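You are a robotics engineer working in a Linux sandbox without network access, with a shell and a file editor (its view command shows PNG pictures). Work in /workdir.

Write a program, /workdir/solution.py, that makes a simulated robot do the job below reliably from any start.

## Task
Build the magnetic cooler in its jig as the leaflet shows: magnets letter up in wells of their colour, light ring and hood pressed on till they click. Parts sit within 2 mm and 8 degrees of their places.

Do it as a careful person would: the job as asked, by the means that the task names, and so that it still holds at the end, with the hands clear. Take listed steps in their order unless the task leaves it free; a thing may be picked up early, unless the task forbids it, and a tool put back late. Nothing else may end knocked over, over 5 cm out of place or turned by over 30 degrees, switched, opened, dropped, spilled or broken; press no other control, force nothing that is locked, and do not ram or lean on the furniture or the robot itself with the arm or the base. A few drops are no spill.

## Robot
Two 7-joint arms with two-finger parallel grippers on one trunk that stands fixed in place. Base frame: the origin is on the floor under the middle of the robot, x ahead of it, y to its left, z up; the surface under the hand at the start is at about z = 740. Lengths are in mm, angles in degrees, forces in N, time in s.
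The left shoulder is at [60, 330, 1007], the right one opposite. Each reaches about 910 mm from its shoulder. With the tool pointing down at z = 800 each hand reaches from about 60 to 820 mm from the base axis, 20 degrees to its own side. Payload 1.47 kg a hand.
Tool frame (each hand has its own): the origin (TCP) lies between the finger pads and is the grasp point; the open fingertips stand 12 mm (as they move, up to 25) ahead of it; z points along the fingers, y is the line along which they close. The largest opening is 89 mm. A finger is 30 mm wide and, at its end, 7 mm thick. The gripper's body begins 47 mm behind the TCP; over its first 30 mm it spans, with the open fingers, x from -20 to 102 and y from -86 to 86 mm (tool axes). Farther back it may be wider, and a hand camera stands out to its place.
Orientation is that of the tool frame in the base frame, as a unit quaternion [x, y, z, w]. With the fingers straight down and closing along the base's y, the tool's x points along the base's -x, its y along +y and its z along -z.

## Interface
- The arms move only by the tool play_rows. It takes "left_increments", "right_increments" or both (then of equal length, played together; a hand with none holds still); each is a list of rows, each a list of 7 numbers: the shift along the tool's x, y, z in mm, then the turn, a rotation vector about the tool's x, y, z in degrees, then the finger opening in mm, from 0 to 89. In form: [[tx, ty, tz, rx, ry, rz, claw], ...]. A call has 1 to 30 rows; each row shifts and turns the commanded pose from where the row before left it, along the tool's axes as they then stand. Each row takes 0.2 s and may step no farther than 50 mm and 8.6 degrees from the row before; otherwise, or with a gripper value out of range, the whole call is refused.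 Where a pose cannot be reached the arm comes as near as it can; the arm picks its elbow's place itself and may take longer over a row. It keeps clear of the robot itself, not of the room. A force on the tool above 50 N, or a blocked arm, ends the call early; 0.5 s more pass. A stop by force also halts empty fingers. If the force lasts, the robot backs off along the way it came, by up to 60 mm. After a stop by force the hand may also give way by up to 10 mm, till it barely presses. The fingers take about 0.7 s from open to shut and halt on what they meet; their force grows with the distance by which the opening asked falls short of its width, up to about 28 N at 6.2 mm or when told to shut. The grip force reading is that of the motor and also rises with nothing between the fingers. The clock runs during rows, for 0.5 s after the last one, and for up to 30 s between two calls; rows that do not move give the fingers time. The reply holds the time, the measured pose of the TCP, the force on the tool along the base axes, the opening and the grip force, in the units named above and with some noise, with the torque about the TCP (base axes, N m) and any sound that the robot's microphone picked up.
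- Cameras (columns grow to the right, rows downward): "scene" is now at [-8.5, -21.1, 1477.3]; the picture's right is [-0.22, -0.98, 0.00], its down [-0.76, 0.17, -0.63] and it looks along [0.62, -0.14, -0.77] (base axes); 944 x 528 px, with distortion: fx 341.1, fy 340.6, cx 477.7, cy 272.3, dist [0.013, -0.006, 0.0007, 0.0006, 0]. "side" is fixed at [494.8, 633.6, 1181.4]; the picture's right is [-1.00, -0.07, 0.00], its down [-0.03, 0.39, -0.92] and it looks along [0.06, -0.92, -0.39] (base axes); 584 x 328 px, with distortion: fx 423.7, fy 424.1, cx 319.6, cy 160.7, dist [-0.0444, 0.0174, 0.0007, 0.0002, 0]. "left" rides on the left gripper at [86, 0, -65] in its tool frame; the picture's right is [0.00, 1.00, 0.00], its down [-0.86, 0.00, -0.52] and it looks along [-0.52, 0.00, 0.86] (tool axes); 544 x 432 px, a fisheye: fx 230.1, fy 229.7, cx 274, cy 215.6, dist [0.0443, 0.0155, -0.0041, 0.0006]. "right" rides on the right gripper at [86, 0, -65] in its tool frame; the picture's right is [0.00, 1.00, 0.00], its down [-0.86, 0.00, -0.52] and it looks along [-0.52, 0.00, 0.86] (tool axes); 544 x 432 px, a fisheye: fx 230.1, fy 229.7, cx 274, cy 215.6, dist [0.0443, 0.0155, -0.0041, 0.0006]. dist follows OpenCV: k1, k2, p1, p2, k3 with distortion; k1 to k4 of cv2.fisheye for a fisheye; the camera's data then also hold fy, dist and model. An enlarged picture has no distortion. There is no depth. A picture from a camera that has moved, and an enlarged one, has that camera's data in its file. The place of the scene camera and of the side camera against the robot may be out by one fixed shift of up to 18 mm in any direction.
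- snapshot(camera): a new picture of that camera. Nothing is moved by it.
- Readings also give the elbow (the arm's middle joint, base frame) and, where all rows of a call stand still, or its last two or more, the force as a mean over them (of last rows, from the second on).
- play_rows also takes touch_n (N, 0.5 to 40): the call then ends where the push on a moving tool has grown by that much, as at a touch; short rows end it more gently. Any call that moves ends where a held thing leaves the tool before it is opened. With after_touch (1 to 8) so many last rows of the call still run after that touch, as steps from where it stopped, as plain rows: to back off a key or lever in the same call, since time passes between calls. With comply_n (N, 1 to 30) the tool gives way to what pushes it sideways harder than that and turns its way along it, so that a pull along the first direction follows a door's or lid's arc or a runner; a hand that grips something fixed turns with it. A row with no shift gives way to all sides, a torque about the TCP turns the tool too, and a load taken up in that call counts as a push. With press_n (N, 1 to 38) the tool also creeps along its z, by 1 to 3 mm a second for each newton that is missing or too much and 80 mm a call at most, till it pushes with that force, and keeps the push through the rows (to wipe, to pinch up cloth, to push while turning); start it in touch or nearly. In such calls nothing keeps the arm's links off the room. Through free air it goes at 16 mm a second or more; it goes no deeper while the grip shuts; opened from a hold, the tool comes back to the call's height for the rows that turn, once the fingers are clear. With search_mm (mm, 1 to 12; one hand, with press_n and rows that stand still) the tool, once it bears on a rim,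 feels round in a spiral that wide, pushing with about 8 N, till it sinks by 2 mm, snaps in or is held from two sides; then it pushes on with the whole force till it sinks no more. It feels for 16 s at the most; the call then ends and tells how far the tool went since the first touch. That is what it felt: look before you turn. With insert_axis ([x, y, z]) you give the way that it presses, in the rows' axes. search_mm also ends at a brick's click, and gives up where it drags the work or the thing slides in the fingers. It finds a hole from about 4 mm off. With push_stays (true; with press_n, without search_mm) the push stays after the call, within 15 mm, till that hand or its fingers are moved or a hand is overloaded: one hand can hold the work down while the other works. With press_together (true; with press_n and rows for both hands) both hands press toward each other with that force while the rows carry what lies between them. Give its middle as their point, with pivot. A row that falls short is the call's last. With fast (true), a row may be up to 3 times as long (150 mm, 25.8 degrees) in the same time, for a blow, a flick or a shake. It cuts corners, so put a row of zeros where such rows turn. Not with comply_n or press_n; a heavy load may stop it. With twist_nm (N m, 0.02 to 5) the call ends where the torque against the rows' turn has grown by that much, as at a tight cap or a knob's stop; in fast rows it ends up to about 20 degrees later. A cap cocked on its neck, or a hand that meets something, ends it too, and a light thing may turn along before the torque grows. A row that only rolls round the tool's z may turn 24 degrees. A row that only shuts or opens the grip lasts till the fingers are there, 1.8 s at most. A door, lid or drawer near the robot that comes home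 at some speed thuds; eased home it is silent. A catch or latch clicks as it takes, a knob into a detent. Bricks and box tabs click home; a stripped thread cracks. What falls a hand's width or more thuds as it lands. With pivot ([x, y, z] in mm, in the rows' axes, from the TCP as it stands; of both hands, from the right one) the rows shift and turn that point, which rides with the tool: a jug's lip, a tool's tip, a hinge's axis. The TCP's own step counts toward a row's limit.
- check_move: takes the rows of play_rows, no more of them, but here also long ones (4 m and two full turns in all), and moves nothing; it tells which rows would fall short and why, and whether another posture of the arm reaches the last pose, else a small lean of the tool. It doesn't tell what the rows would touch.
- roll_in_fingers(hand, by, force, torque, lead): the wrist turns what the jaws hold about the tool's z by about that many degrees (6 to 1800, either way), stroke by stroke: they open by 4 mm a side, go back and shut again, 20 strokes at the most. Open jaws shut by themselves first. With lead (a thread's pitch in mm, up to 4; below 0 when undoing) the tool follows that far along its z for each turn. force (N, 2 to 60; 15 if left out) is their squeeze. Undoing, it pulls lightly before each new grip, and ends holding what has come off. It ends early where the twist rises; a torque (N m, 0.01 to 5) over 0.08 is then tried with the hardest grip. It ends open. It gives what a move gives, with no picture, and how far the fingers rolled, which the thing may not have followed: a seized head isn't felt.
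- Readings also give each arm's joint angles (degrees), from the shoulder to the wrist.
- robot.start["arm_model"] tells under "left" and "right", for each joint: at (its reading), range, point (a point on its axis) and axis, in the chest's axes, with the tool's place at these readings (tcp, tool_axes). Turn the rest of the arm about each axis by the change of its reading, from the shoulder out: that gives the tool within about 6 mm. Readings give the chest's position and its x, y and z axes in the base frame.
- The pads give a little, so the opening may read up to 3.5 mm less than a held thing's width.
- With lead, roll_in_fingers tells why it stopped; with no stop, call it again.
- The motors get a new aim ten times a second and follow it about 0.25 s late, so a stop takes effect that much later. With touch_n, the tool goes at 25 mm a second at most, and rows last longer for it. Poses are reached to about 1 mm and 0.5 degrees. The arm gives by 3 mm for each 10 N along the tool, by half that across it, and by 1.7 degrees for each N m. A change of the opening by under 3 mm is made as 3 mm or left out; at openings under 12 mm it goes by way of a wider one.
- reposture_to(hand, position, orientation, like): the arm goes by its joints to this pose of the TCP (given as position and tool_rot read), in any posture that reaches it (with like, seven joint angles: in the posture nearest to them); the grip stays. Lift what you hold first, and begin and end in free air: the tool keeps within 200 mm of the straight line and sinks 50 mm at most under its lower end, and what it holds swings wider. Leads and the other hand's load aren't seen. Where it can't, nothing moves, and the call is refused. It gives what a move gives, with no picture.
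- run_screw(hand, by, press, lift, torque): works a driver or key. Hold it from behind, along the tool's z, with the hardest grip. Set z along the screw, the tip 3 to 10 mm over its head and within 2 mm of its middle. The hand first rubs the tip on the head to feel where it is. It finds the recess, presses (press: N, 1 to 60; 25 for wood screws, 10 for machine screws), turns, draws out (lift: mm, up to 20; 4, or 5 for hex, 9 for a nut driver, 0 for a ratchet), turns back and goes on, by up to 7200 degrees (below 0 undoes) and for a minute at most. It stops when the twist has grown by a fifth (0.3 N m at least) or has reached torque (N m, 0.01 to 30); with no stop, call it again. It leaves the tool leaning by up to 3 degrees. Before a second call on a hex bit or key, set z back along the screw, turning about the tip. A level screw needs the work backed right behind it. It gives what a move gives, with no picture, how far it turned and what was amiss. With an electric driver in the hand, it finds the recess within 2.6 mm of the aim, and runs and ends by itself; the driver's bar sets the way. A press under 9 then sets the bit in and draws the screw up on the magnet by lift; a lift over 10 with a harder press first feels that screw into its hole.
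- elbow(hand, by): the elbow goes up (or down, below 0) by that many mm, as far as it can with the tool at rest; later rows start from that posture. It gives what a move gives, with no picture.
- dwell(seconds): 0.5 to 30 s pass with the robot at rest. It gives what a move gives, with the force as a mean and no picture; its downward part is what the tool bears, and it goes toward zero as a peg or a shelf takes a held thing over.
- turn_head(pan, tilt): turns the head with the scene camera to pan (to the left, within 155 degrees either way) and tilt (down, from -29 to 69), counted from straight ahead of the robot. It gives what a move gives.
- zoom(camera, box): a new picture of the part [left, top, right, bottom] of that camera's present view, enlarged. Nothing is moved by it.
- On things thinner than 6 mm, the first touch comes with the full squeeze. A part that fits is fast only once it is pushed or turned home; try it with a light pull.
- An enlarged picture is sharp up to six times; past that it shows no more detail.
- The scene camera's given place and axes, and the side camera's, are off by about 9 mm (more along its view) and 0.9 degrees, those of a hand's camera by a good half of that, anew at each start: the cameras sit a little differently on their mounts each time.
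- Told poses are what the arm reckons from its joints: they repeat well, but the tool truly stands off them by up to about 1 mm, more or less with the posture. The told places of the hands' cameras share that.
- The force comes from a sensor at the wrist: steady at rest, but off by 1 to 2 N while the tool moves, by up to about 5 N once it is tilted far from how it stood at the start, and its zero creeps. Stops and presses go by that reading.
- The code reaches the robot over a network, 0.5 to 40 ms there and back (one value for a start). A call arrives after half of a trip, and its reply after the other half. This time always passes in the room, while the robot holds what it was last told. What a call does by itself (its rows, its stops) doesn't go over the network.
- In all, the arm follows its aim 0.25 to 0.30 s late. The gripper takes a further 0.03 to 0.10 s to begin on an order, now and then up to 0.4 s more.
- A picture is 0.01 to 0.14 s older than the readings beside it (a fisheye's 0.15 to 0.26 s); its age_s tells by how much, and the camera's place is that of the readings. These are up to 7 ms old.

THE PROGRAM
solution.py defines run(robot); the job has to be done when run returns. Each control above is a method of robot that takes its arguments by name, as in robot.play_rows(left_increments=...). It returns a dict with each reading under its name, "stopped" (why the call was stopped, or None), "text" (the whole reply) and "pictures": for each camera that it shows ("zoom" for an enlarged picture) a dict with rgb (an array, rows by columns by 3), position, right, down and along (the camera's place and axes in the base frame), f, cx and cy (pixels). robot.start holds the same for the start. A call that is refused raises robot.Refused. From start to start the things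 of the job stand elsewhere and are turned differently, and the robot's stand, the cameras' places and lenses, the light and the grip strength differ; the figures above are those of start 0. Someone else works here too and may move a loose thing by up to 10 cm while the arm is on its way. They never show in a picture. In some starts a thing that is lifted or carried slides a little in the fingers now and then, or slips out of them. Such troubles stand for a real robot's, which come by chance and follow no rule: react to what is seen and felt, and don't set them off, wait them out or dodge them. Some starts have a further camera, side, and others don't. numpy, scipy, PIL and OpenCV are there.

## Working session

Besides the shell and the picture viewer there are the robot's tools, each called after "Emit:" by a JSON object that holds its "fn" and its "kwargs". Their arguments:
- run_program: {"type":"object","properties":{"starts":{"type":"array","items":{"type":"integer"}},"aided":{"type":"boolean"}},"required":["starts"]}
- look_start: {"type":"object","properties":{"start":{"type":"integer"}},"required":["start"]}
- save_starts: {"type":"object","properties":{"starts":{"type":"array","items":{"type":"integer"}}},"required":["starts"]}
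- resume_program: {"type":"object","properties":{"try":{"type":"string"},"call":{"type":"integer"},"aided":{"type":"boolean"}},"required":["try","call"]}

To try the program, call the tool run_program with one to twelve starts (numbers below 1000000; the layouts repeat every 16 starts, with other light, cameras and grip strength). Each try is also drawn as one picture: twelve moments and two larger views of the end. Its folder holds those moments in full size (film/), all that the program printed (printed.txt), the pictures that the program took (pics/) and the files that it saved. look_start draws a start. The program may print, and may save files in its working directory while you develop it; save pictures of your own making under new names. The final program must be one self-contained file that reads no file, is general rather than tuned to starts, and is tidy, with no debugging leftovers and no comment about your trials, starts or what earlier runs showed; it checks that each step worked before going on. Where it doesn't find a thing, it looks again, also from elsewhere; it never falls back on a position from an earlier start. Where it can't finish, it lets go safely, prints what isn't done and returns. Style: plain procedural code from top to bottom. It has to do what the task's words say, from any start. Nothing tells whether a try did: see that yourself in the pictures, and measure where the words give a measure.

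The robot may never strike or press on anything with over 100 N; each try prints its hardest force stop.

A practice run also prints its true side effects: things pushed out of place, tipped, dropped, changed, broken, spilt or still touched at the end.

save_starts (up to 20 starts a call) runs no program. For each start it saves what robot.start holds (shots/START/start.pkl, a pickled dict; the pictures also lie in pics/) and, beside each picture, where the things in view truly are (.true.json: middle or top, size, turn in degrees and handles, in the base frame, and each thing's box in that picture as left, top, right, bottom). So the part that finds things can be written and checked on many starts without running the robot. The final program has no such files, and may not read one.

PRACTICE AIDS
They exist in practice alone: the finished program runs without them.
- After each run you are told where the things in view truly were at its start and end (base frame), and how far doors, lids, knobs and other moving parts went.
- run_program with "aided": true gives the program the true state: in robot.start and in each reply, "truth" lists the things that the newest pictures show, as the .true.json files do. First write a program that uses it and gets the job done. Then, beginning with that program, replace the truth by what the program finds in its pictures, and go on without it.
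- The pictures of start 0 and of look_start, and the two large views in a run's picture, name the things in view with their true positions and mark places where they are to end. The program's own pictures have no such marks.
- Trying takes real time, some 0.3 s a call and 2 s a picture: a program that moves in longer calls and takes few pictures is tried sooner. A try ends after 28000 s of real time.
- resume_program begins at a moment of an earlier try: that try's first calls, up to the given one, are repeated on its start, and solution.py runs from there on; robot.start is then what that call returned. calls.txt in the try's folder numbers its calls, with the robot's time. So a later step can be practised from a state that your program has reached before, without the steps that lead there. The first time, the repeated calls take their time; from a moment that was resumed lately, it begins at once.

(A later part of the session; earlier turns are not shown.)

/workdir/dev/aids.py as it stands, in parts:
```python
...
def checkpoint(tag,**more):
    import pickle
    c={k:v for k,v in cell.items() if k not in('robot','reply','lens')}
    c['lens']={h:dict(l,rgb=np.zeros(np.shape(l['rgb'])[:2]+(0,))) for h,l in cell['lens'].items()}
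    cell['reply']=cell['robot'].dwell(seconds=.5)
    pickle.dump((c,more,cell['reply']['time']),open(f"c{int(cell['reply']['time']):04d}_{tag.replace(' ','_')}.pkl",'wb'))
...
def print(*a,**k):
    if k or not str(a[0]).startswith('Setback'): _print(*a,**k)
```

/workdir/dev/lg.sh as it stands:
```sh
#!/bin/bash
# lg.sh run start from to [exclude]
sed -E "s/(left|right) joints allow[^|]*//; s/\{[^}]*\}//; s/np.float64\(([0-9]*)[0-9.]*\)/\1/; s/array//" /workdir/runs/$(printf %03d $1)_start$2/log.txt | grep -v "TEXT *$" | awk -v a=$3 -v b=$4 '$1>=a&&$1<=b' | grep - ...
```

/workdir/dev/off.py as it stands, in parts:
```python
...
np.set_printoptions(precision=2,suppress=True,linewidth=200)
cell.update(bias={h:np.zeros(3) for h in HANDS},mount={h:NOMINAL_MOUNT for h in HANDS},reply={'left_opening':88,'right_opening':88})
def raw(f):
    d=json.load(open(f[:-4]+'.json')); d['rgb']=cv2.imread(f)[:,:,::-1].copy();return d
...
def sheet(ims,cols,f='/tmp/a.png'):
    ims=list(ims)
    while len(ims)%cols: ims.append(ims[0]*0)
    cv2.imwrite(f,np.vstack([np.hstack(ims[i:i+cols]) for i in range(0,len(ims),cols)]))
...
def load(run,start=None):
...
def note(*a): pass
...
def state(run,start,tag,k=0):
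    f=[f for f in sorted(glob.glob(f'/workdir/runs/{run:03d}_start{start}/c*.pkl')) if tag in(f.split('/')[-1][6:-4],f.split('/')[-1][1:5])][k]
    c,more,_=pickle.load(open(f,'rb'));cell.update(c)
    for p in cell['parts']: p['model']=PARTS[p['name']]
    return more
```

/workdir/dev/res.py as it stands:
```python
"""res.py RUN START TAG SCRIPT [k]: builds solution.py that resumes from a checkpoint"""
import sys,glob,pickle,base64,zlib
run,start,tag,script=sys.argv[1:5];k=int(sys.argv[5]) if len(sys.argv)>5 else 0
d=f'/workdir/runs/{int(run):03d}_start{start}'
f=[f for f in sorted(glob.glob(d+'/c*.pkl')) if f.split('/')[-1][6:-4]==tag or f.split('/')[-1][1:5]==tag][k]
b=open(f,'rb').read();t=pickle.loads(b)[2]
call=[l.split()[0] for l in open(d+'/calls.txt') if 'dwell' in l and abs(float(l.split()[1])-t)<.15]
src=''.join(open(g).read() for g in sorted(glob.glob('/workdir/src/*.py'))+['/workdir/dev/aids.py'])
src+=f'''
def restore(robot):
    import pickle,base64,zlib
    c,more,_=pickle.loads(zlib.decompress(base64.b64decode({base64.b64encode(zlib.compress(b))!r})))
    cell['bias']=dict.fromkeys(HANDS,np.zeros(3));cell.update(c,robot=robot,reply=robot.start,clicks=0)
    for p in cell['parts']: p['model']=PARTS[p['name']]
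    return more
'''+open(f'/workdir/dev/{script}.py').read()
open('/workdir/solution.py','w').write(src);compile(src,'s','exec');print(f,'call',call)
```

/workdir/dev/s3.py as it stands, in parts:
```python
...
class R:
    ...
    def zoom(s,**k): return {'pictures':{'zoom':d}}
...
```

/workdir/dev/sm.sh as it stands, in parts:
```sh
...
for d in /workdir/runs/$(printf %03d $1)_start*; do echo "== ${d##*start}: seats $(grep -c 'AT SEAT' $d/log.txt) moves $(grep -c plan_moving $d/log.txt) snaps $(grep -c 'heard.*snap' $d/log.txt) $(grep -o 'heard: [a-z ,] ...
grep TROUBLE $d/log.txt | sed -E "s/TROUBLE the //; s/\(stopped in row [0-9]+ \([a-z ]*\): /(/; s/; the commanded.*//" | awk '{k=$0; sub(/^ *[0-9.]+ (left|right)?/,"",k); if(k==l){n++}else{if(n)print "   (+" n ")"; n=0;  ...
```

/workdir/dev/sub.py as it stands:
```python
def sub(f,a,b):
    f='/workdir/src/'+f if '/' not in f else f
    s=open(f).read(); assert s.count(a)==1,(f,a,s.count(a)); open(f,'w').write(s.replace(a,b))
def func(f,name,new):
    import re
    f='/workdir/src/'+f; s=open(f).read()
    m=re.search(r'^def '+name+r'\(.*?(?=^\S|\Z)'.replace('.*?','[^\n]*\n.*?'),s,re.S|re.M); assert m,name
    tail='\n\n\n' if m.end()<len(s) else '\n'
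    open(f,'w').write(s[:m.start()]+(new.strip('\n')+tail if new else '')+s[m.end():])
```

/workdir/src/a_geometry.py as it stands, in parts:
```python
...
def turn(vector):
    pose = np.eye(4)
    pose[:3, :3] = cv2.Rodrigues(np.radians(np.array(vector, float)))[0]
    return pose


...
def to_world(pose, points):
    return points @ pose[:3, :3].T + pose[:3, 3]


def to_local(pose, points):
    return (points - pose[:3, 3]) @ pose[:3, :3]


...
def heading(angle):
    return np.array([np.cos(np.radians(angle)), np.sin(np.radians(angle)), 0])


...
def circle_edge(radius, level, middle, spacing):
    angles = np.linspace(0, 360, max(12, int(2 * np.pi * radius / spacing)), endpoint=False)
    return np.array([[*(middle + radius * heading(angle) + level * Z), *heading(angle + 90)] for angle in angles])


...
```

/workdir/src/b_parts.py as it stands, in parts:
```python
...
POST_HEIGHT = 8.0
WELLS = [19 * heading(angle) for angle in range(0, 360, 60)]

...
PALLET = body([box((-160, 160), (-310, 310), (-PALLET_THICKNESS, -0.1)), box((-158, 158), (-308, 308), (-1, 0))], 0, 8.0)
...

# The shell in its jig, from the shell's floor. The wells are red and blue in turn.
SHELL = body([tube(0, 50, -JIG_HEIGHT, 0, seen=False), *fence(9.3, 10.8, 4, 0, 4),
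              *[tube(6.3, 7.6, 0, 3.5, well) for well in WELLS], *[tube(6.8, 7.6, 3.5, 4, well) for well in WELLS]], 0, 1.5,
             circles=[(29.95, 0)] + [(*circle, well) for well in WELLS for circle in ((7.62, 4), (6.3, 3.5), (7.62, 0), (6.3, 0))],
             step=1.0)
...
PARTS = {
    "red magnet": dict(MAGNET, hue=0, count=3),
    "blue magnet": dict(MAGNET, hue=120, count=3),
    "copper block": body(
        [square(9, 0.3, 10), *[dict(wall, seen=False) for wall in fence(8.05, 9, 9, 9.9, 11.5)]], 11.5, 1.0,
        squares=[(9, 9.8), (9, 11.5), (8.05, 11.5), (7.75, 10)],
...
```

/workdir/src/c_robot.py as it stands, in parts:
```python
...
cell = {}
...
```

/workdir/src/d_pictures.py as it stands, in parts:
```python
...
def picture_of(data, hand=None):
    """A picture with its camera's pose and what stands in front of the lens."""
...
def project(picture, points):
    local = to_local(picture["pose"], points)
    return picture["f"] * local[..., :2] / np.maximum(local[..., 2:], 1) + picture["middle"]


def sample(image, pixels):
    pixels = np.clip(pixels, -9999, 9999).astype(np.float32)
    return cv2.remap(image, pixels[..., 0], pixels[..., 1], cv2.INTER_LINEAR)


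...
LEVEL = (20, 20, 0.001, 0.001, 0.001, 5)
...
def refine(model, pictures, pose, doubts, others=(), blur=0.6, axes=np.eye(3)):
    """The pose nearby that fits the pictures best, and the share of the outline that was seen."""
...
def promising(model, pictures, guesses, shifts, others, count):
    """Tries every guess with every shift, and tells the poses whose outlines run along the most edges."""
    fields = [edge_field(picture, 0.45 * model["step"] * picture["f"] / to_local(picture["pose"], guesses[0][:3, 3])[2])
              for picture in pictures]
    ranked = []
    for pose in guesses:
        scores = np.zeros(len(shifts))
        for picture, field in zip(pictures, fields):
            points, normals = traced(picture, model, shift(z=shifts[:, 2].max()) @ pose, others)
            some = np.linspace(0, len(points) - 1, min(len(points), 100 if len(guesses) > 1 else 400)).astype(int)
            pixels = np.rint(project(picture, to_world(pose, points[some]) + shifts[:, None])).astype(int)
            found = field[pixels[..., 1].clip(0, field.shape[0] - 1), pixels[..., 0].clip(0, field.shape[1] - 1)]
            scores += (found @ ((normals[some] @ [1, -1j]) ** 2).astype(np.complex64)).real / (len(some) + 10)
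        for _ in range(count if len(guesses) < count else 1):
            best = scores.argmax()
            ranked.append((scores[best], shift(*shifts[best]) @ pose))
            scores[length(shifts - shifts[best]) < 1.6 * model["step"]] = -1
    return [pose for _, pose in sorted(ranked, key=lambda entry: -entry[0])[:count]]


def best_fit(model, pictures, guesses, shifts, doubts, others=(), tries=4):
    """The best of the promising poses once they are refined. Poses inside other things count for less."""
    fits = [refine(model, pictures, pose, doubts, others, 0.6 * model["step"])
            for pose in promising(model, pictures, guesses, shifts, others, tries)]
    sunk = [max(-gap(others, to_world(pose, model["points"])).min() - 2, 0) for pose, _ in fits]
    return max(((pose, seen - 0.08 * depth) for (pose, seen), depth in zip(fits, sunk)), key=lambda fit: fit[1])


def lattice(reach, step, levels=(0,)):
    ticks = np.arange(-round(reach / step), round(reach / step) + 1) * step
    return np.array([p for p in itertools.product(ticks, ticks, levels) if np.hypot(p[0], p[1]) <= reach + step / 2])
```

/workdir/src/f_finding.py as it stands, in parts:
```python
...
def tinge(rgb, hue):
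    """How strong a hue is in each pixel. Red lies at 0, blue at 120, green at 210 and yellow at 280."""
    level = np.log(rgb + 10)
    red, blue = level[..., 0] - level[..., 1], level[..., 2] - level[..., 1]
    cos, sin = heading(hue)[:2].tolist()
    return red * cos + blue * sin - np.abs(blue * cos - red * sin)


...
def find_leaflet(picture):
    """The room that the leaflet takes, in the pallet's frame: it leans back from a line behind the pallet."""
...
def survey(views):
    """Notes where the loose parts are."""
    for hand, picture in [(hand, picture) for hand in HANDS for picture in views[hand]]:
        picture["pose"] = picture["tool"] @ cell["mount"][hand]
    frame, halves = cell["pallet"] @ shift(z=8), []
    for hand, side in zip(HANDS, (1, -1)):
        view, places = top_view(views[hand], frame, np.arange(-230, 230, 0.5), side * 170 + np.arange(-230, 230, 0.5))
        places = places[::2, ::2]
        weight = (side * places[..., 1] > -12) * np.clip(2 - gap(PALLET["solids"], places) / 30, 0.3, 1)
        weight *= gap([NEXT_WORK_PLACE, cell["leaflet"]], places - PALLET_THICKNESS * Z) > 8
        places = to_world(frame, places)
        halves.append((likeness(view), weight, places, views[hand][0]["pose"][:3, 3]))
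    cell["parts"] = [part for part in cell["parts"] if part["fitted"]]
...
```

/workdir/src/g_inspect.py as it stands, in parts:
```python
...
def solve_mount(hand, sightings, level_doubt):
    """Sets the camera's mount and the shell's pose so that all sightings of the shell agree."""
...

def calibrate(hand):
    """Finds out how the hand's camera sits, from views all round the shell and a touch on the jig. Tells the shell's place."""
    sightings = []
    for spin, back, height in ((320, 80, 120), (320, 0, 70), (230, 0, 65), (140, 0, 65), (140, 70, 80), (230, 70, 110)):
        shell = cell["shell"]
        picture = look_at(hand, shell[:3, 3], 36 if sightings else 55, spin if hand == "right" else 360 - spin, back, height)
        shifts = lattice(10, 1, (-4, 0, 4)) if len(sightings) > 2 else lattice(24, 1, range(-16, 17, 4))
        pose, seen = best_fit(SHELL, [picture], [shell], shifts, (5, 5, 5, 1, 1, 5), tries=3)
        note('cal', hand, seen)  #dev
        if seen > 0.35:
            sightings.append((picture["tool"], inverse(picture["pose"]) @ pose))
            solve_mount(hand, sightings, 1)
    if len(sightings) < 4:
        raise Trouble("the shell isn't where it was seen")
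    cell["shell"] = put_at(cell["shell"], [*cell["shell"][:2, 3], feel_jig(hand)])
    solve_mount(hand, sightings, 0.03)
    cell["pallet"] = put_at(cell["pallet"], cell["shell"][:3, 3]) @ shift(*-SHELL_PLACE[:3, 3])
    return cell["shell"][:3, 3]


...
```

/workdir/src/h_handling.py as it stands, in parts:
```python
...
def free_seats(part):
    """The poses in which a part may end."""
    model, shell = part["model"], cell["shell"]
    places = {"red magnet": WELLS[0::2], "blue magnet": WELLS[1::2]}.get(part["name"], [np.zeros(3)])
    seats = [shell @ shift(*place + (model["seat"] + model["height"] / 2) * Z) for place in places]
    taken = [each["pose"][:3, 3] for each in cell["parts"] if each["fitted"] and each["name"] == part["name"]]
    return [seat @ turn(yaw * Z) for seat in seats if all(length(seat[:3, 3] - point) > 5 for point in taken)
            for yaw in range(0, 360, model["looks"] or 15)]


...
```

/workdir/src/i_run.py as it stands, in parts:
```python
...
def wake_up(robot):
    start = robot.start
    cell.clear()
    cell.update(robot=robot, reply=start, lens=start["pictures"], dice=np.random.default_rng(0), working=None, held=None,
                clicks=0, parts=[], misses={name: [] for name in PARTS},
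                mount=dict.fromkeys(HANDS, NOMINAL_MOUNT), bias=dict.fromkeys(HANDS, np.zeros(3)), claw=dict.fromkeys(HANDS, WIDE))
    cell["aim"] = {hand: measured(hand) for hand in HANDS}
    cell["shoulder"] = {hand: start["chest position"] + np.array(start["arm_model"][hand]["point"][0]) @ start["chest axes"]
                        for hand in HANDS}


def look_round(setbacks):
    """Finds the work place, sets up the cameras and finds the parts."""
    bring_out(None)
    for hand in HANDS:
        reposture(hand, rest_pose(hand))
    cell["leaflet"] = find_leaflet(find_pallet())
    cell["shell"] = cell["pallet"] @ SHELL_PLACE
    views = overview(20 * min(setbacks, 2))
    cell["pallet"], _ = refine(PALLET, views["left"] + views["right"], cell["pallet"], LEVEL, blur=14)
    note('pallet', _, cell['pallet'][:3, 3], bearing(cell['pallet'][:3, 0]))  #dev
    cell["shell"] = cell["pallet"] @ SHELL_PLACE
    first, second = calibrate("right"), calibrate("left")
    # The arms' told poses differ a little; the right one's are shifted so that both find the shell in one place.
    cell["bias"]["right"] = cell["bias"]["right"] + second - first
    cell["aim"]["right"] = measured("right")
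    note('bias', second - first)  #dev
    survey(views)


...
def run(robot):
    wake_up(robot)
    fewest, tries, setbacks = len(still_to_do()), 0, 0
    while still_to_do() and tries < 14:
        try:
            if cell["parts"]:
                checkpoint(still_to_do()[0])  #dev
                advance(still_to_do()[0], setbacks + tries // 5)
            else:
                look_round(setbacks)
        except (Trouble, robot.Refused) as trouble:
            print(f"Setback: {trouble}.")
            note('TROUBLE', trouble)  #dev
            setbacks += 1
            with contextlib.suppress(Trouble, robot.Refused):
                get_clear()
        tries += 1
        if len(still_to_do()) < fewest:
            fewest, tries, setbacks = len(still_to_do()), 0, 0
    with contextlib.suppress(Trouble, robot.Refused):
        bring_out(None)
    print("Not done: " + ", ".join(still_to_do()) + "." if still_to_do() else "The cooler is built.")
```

```bash
cd /workdir && for s in 33 43 47; do tail -12 runs/028_start$s/printed.txt | cut -c1-170; tail -3 runs/028_start$s/log.txt | cut -c1-150; tail -2 runs/028_start$s/calls.txt; done; ls runs/028_start33; free -m; df -h /workdir | tail -1
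```

```text
  19.5 pallet 0.39 [ 482.82 -134.53  752.  ] -0.25
  27.8 cal right 0.68
  27.8 mount right [-0.05 -1.13  5.13  0.    0.1   0.06  0.09  2.14  0.09 -0.    0.    0.62] 0.64
28 30.9 s play_rows
29 31.1 s zoom
  25.5 mount right [-0.62 -1.46  3.77  0.16  0.32  0.28 10.28 13.26  0.08 -0.   -0.   -0.25] 0.63
  28.4 cal right 0.83
  28.4 mount right [-4.23 -5.89 -0.9   0.13  0.24  0.17 -6.93 -3.03  0.25 -0.01 -0.    0.06] 1.18
30 44.6 s play_rows
31 44.8 s zoom
   5.5 pallet 0.06 0.44 [ 543.72 -139.97  752.  ] -0.34
  18.4 pallet 0.53 [ 539.18 -132.07  752.  ] -0.26
26 36.0 s play_rows
27 36.2 s zoom
calls.txt
film
film.png
log.txt
pics
printed.txt
solution.py
               total        used        free      shared  buff/cache   available
Mem:            3984         369        3423          13         425        3615
Swap:              0           0           0
/dev/vda        252G  5.3G   76G   7% /
```

```bash
cd /workdir/dev && cat > /tmp/e.py <<'F'
from sub import *
sub('d_pictures.py','''            some = np.linspace(0, len(points) - 1, min(len(points), 100 if len(guesses) > 1 else 400)).astype(int)
            pixels = np.rint(project(picture, to_world(pose, points[some]) + shifts[:, None])).astype(int)
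            found = field[pixels[..., 1].clip(0, field.shape[0] - 1), pixels[..., 0].clip(0, field.shape[1] - 1)]
            scores += (found @ ((normals[some] @ [1, -1j]) ** 2).astype(np.complex64)).real / (len(some) + 10)
''','''            some = np.linspace(0, len(points) - 1, min(len(points), 100 if len(guesses) * len(shifts) > 500 else 400)).astype(int)
            points, ways = to_world(pose, points[some]), ((normals[some] @ [1, -1j]) ** 2).astype(np.complex64)
            for first in range(0, len(shifts), 250):
                pixels = np.rint(project(picture, points + shifts[first:first + 250, None])).astype(int)
                found = field[pixels[..., 1].clip(0, field.shape[0] - 1), pixels[..., 0].clip(0, field.shape[1] - 1)]
                scores[first:first + 250] += (found @ ways).real / (len(some) + 10)
''')
sub('/workdir/dev/aids.py','''    import pickle
    c=''','''    import pickle,resource
    m=resource.getrusage(resource.RUSAGE_SELF).ru_maxrss//1024
    if m>_truth.get('m',0)+20: note('RSS',m);_truth['m']=m
    c=''')
F
PYTHONPATH=. python3 /tmp/e.py; cat > r1.py <<'F'
import resource
def rss(t): print(t,resource.getrusage(resource.RUSAGE_SELF).ru_maxrss//1024)
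exec(open('off.py').read())
def found(*a): pass
rss('import')
L,pic=load(28,32);state(28,32,'red_magnet')
F=sorted(glob.glob('/workdir/runs/028_start32/pics/*zoom.png'),key=lambda f:int(f.split('/')[-1].split('_')[0]))
print([cv2.imread(f).shape[:2] for f in F[:30:2]])
p=picture_of(raw(F[0]));find_leaflet(p);rss('scene')
views={'left':[picture_of(raw(f),'left') for f in F[1:10]],'right':[picture_of(raw(f),'right') for f in F[10:19]]};rss('views')
refine(PALLET, views["left"] + views["right"], cell["pallet"], LEVEL, blur=14);rss('pallet')
t=time.time();best_fit(SHELL,[picture_of(raw(F[19]),'right')],[cell['shell']],lattice(24, 1, range(-16, 17, 4)),(5,5,5,1,1,5),tries=3);rss('cal %.1f'%(time.time()-t))
survey(views);rss('survey')
F
python3 r1.py
```

```text
import 95
[(523, 944), (544, 544), (544, 544), (544, 544), (544, 544), (544, 544), (544, 544), (544, 544), (544, 544), (544, 544), (544, 544), (544, 544), (544, 544), (544, 544), (544, 544)]
scene 132
views 310
pallet 311
cal 0.3 338
survey 478
```

```bash
cd /workdir/dev && python3 - <<'F'
from sub import *
sub('f_finding.py','''        picture["pose"] = picture["tool"] @ cell["mount"][hand]
''','''        picture.update(pose=picture["tool"] @ cell["mount"][hand], slopes=None)
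''')
F
python3 r1.py | tail -1; X="steady\|free \|mount \| cal \|assembly\|bear \|fitted\|marked\|found \|colour"; (bash lg.sh 28 35 615 700 "$X"; echo; bash lg.sh 28 40 700 745 "$X"; echo; bash lg.sh 28 46 775 930 "$X") | sed 's/; the commanded.*//; s/ Y-*[0-9.]* \[.*//' | cut -c1-140
```

```text
survey 423
 635.8 inspect right copper block [3.73 0.65 0.54] [527.24 23.16 758.29] 3.73 T[526.0, 23.0, 759.0] T5
 638.8 pick right copper block 0.73 [-0.09 0.13 -0. -0.04 0.08 0.28] [0. 0. 26.95] (316, ([-3.54, 1.27, 0. ]))
 644.7 closed 18.0 27.9 [0.8 0.1 0.1]
 647.2 TEXT stopped in row 4 (right hand): the held thing left the tool
 647.2 TROUBLE the right arm didn't get to its goal (stopped in row 4 (right hand): the held thing left the tool
 654.8 inspect right copper block [3.56 0.27 0.69 0.62] [519.76 28.7 757.97] 3.56 T[519.0, 28.0, 758.0] T4
 657.8 pick right copper block 0.75 [0.19 -0.18 0.01 -0. -0.01 0.03] [0. 0. 26.95] (309, ([-3.53, 0.57, 0. ]))
 663.4 closed 18.0 18.9 [1.2 -0.5 0.2]
 669.1 TEXT stopped in row 14 (right hand): the held thing left the tool
 669.1 TROUBLE the right arm didn't get to its goal (stopped in row 14 (right hand): the held thing left the tool
 680.9 inspect left copper block [0.89 0.65 0.72] [573.58 -193.17 757.63] 0.0 T[573.0, -193.0, 758.0] T0
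 680.9 plan_moving 22.04 [-9. -0. 22.7] 18 4 10 (133, ([-9.99, 0.43, 0. ])) 0.0
 683.4 pick left copper block 0.62 [0.04 0.16 0.02 0.04 -0.02 0.2 ] [-9. -0. 22.7] (133, ([-9.98, 0.44, 0. ]))
 687.7 closed 18.0 28.2 [-0.6 0.4 -0.2]

 702.3 inspect right light ring [1.47 0.58 0.45] [470.34 61.12 758.82] 1.47 T[470.0, 61.0, 759.0] T2
 704.4 pick right light ring 0.77 [0.02 -0.42 0.12 0. -0.01 -0. ] [-0. -0. 17.13] (271, ([0.33, 1.38, -0. ]))
 713.3 closed 59.8 27.3 [-0.3 0.6 0.3]
 717.1 TEXT stopped in row 4 (right hand): the held thing left the tool
 717.1 TROUBLE the right arm didn't get to its goal (stopped in row 4 (right hand): the held thing left the tool
 724.2 inspect right light ring [40.48 -0.29 0.04 0.06] [497.81 -27.02 784.98] 40.48 T[479.0, 43.0, 758.0] T0
 741.3 TROUBLE the light ring wasn't where it was last seen

 780.7 inspect right cooling tile [0.25 0.94 0.94] [555.39 49.73 761.96] 0.0 T[555.0, 50.0, 762.0] T0
 783.0 pick right cooling tile 0.91 [-0.28 0.14 0.02 -0.05 -0. 0.07] [-0. -0. 23.68] (232, ([0.02, -0. , 0. ]))
 790.8 closed 14.9 16.7 [-0.3 -0.1 0. ]
 793.0 TEXT stopped in row 3 (right hand): the held thing left the tool
 793.0 TROUBLE the right arm didn't get to its goal (stopped in row 3 (right hand): the held thing left the tool
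 800.9 inspect right cooling tile [39.8 0.25 0.18 0.81] [565.68 47.91 757.94] 39.8 T[566.0, 48.0, 758.0] T139
 800.9 plan_moving 42.11 [0. -0. 22.68] 15 4 -5 (332, ([-0.97, 9.77, 0. ])) 25.0
 820.6 pick right cooling tile 0.85 [0.06 -0.4 0.01 0. -0.07 -0.07] [0. -0. 22.68] (332, ([-0.99, 9.79, 0. ]))
 828.8 closed 15.2 17.2 [0. 2.3 -0.2]
 847.3 inspect right cooling tile [1.1 0.58 0.84 0.85] [424.92 -32.86 753.98] 0.0 T[425.0, -33.0, 754.0] T180
 850.1 pick right cooling tile 0.89 [-0.18 -0.09 0.01 -0.03 0.01 0.1 ] [-0. 0. 23.68] (223, ([0. , 0.02, -0. ]))
 853.5 closed 14.9 16.7 [0.1 0. 0.1]
 857.1 TEXT stopped in row 3 (right hand): the held thing left the tool
 857.1 TROUBLE the right arm didn't get to its goal (stopped in row 3 (right hand): the held thing left the tool
 870.0 inspect left cooling tile [62.5 -0.12 0.07 0.27] [477.92 -72.01 744.72] 62.5 T[508.0, -72.0, 769.0] T0
 902.4 TROUBLE the cooling tile wasn't where it was last seen
 921.9 inspect right cooling tile [0.84 0.9 0.89] [440.37 -51.81 753.93] 0.0 T[440.0, -52.0, 754.0] T180
 923.8 pick right cooling tile 0.88 [0.04 -0.17 0.01 -0. -0.02 0.08] [-0. 0. 23.68] (319, ([0. , 0.03, -0. ]))
 928.2 closed 14.9 21.4 [0.2 -0.1 0. ]
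```

```bash
cd /workdir/dev && cat > t4.py <<'F'
exec(open('off.py').read())
L,pic=load(28,46);ims=[]
for ts,P in(((780.4,783),(555.39,49.73,762)),((847,850),(424.92,-32.86,754)),((921.6,923.7),(440.37,-51.81,754))):
    for p in [pic(ts[0],'right',-1),pic(ts[0],'right'),pic(ts[1]-.2,'right')]:
        P=np.array(P);r=13*p['f']/to_local(p['pose'],P)[2];s=150/r;lo=project(p,P)-r
        ims.append(cv2.warpAffine(p['rgb'].astype(np.uint8),np.array([[s,0,-lo[0]*s],[0,s,-lo[1]*s]]),(300,300),flags=cv2.INTER_CUBIC)[:,:,::-1])
sheet(ims,3)
F
rm -f /tmp/a.png; python3 t4.py; ls /workdir /workdir/runs | head -30 | tr '\n' ' '; ls /workdir/runs/002*/pics | grep png | head -30 | tr '\n' ' '
```

```text
/workdir: dev log.txt pics runs shots solution.py src start0  /workdir/runs: 002_start0 003_start0 004_start0 005_start14 006_start14 007_start14 008_start2 009_start0 009_start15 009_start2 009_start9 010_start2 011_start2 012_start2 013_start2 014_start2 015_start2 016_start2 017_start2 000_left.png 000_right.png 000_scene.png 000_side.png 001_zoom.png 002_zoom.png 003_zoom.png 004_zoom.png 005_zoom.png 
```

View /tmp/a.png

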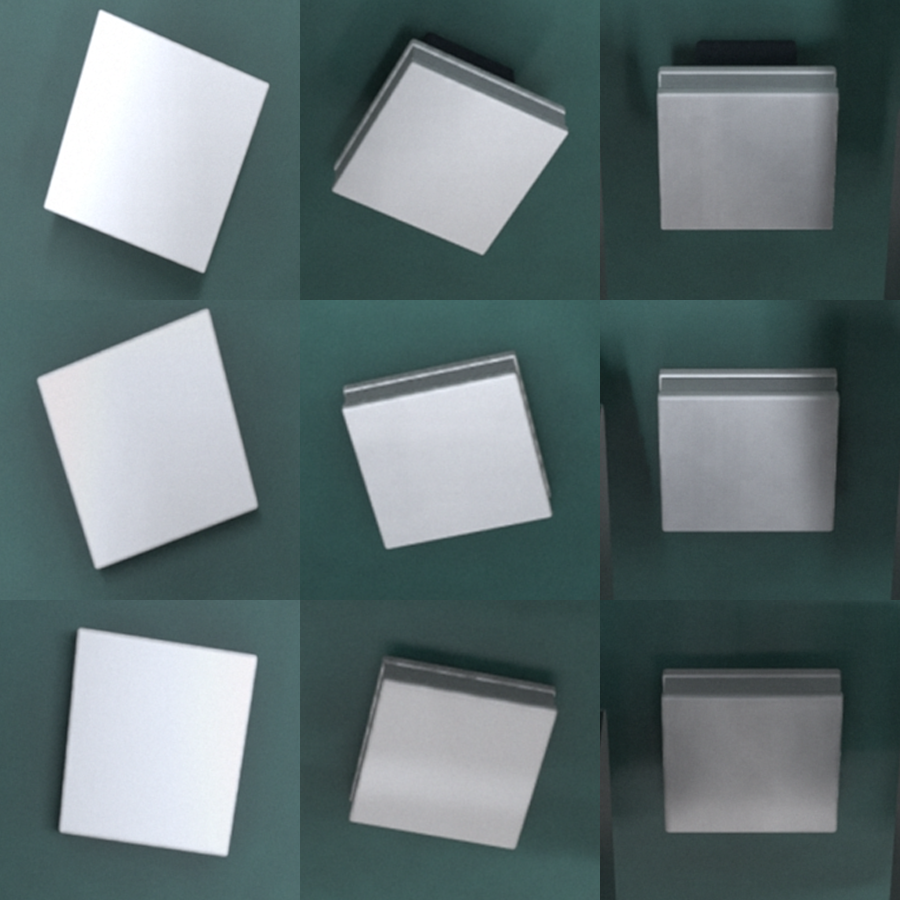

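```bash
cd /workdir/dev && cat > /tmp/e.py <<'F'
from sub import *
sub('g_inspect.py','''def calibrate(hand):''','''def read_wells(picture, shell):
    """Notes how much more red than blue each well looks."""
    rims = np.array([circle_edge(7.1, 4, well, 1.0)[:, :3] for well in WELLS])
    colours = sample(picture["rgb"], project(picture, to_world(shell, rims)))
    cell["redness"] += np.median(tinge(colours, PARTS["red magnet"]["hue"]) - tinge(colours, PARTS["blue magnet"]["hue"]), 1)


def calibrate(hand):''')
sub('g_inspect.py','''            solve_mount(hand, sightings, 1)
''','''            solve_mount(hand, sightings, 1)
            read_wells(picture, pose)
''')
sub('i_run.py','clicks=0,','clicks=0, redness=np.zeros(len(WELLS)),')
sub('i_run.py',"note('bias', second - first)","note('bias', second - first, 'wells', cell['redness'])")
sub('h_handling.py','''    places = {"red magnet": WELLS[0::2], "blue magnet": WELLS[1::2]}''','''    wells = WELLS[cell["redness"].argsort()]
    places = {"red magnet": wells[3:], "blue magnet": wells[:3]}''')
sub('b_parts.py','WELLS = [19 * heading(angle) for angle in range(0, 360, 60)]','WELLS = np.array([19 * heading(angle) for angle in range(0, 360, 60)])')
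sub('b_parts.py',' The wells are red and blue in turn.','')
sub('/workdir/dev/off.py',"cell.update(bias=","cell.update(redness=np.array([1.,-1]*3),bias=")
sub('/workdir/dev/res.py',"    cell['bias']=","    cell['redness']=np.array([1.,-1]*3);cell['bias']=")
sub('i_run.py','tries < 14','tries < 20')
F
PYTHONPATH=. python3 /tmp/e.py; cat > w1.py <<'F'
exec(open('off.py').read())
for d in sorted(glob.glob('/workdir/runs/02[78]_start*')):
    run,s=int(d.split('/')[-1][:3]),d.split('start')[-1]
    if not glob.glob(d+'/c*.pkl'): continue
    L,pic=load(run,s);state(run,s,'red_magnet');cell['redness']=np.zeros(6);n=0
    for l in L:
        if ' cal ' in l: w=l.split();read_wells(pic(float(w[0])-.2,w[2]),cell['shell']);n+=1
    print(s,(cell['redness']/n).round(1),end=' ')
F
python3 w1.py; bash b.sh
```

```text
16 [ 1.7 -1.2  1.6 -1.1  1.6 -1.2] 20 [ 1.6 -1.2  1.6 -1.2  1.6 -1.2] 21 [ 1.7 -1.2  1.6 -1.1  1.6 -1.2] 22 [ 1.6 -1.2  1.5 -1.2  1.5 -1.2] 23 [ 1.6 -1.2  1.5 -1.1  1.5 -1.2] 25 [ 1.5 -1.2  1.5 -1.2  1.5 -1.2] 26 [ 1.7 -1.2  1.6 -1.2  1.6 -1.2] 29 [ 1.7 -1.2  1.6 -1.1  1.6 -1.2] 31 [ 1.6 -1.2  1.6 -1.1  1.6 -1.2] 32 [ 1.6 -1.2  1.6 -1.2  1.6 -1.2] 34 [ 1.6 -1.2  1.5 -1.1  1.5 -1.2] 35 [ 1.6 -1.2  1.5 -1.2  1.5 -1.2] 40 [ 1.7 -1.1  1.6 -1.   1.6 -1.1] 44 [ 1.6 -1.3  1.5 -1.2  1.5 -1.3] 46 [ 1.6 -1.2  1.5 -1.1  1.5 -1.2] undefined []
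```

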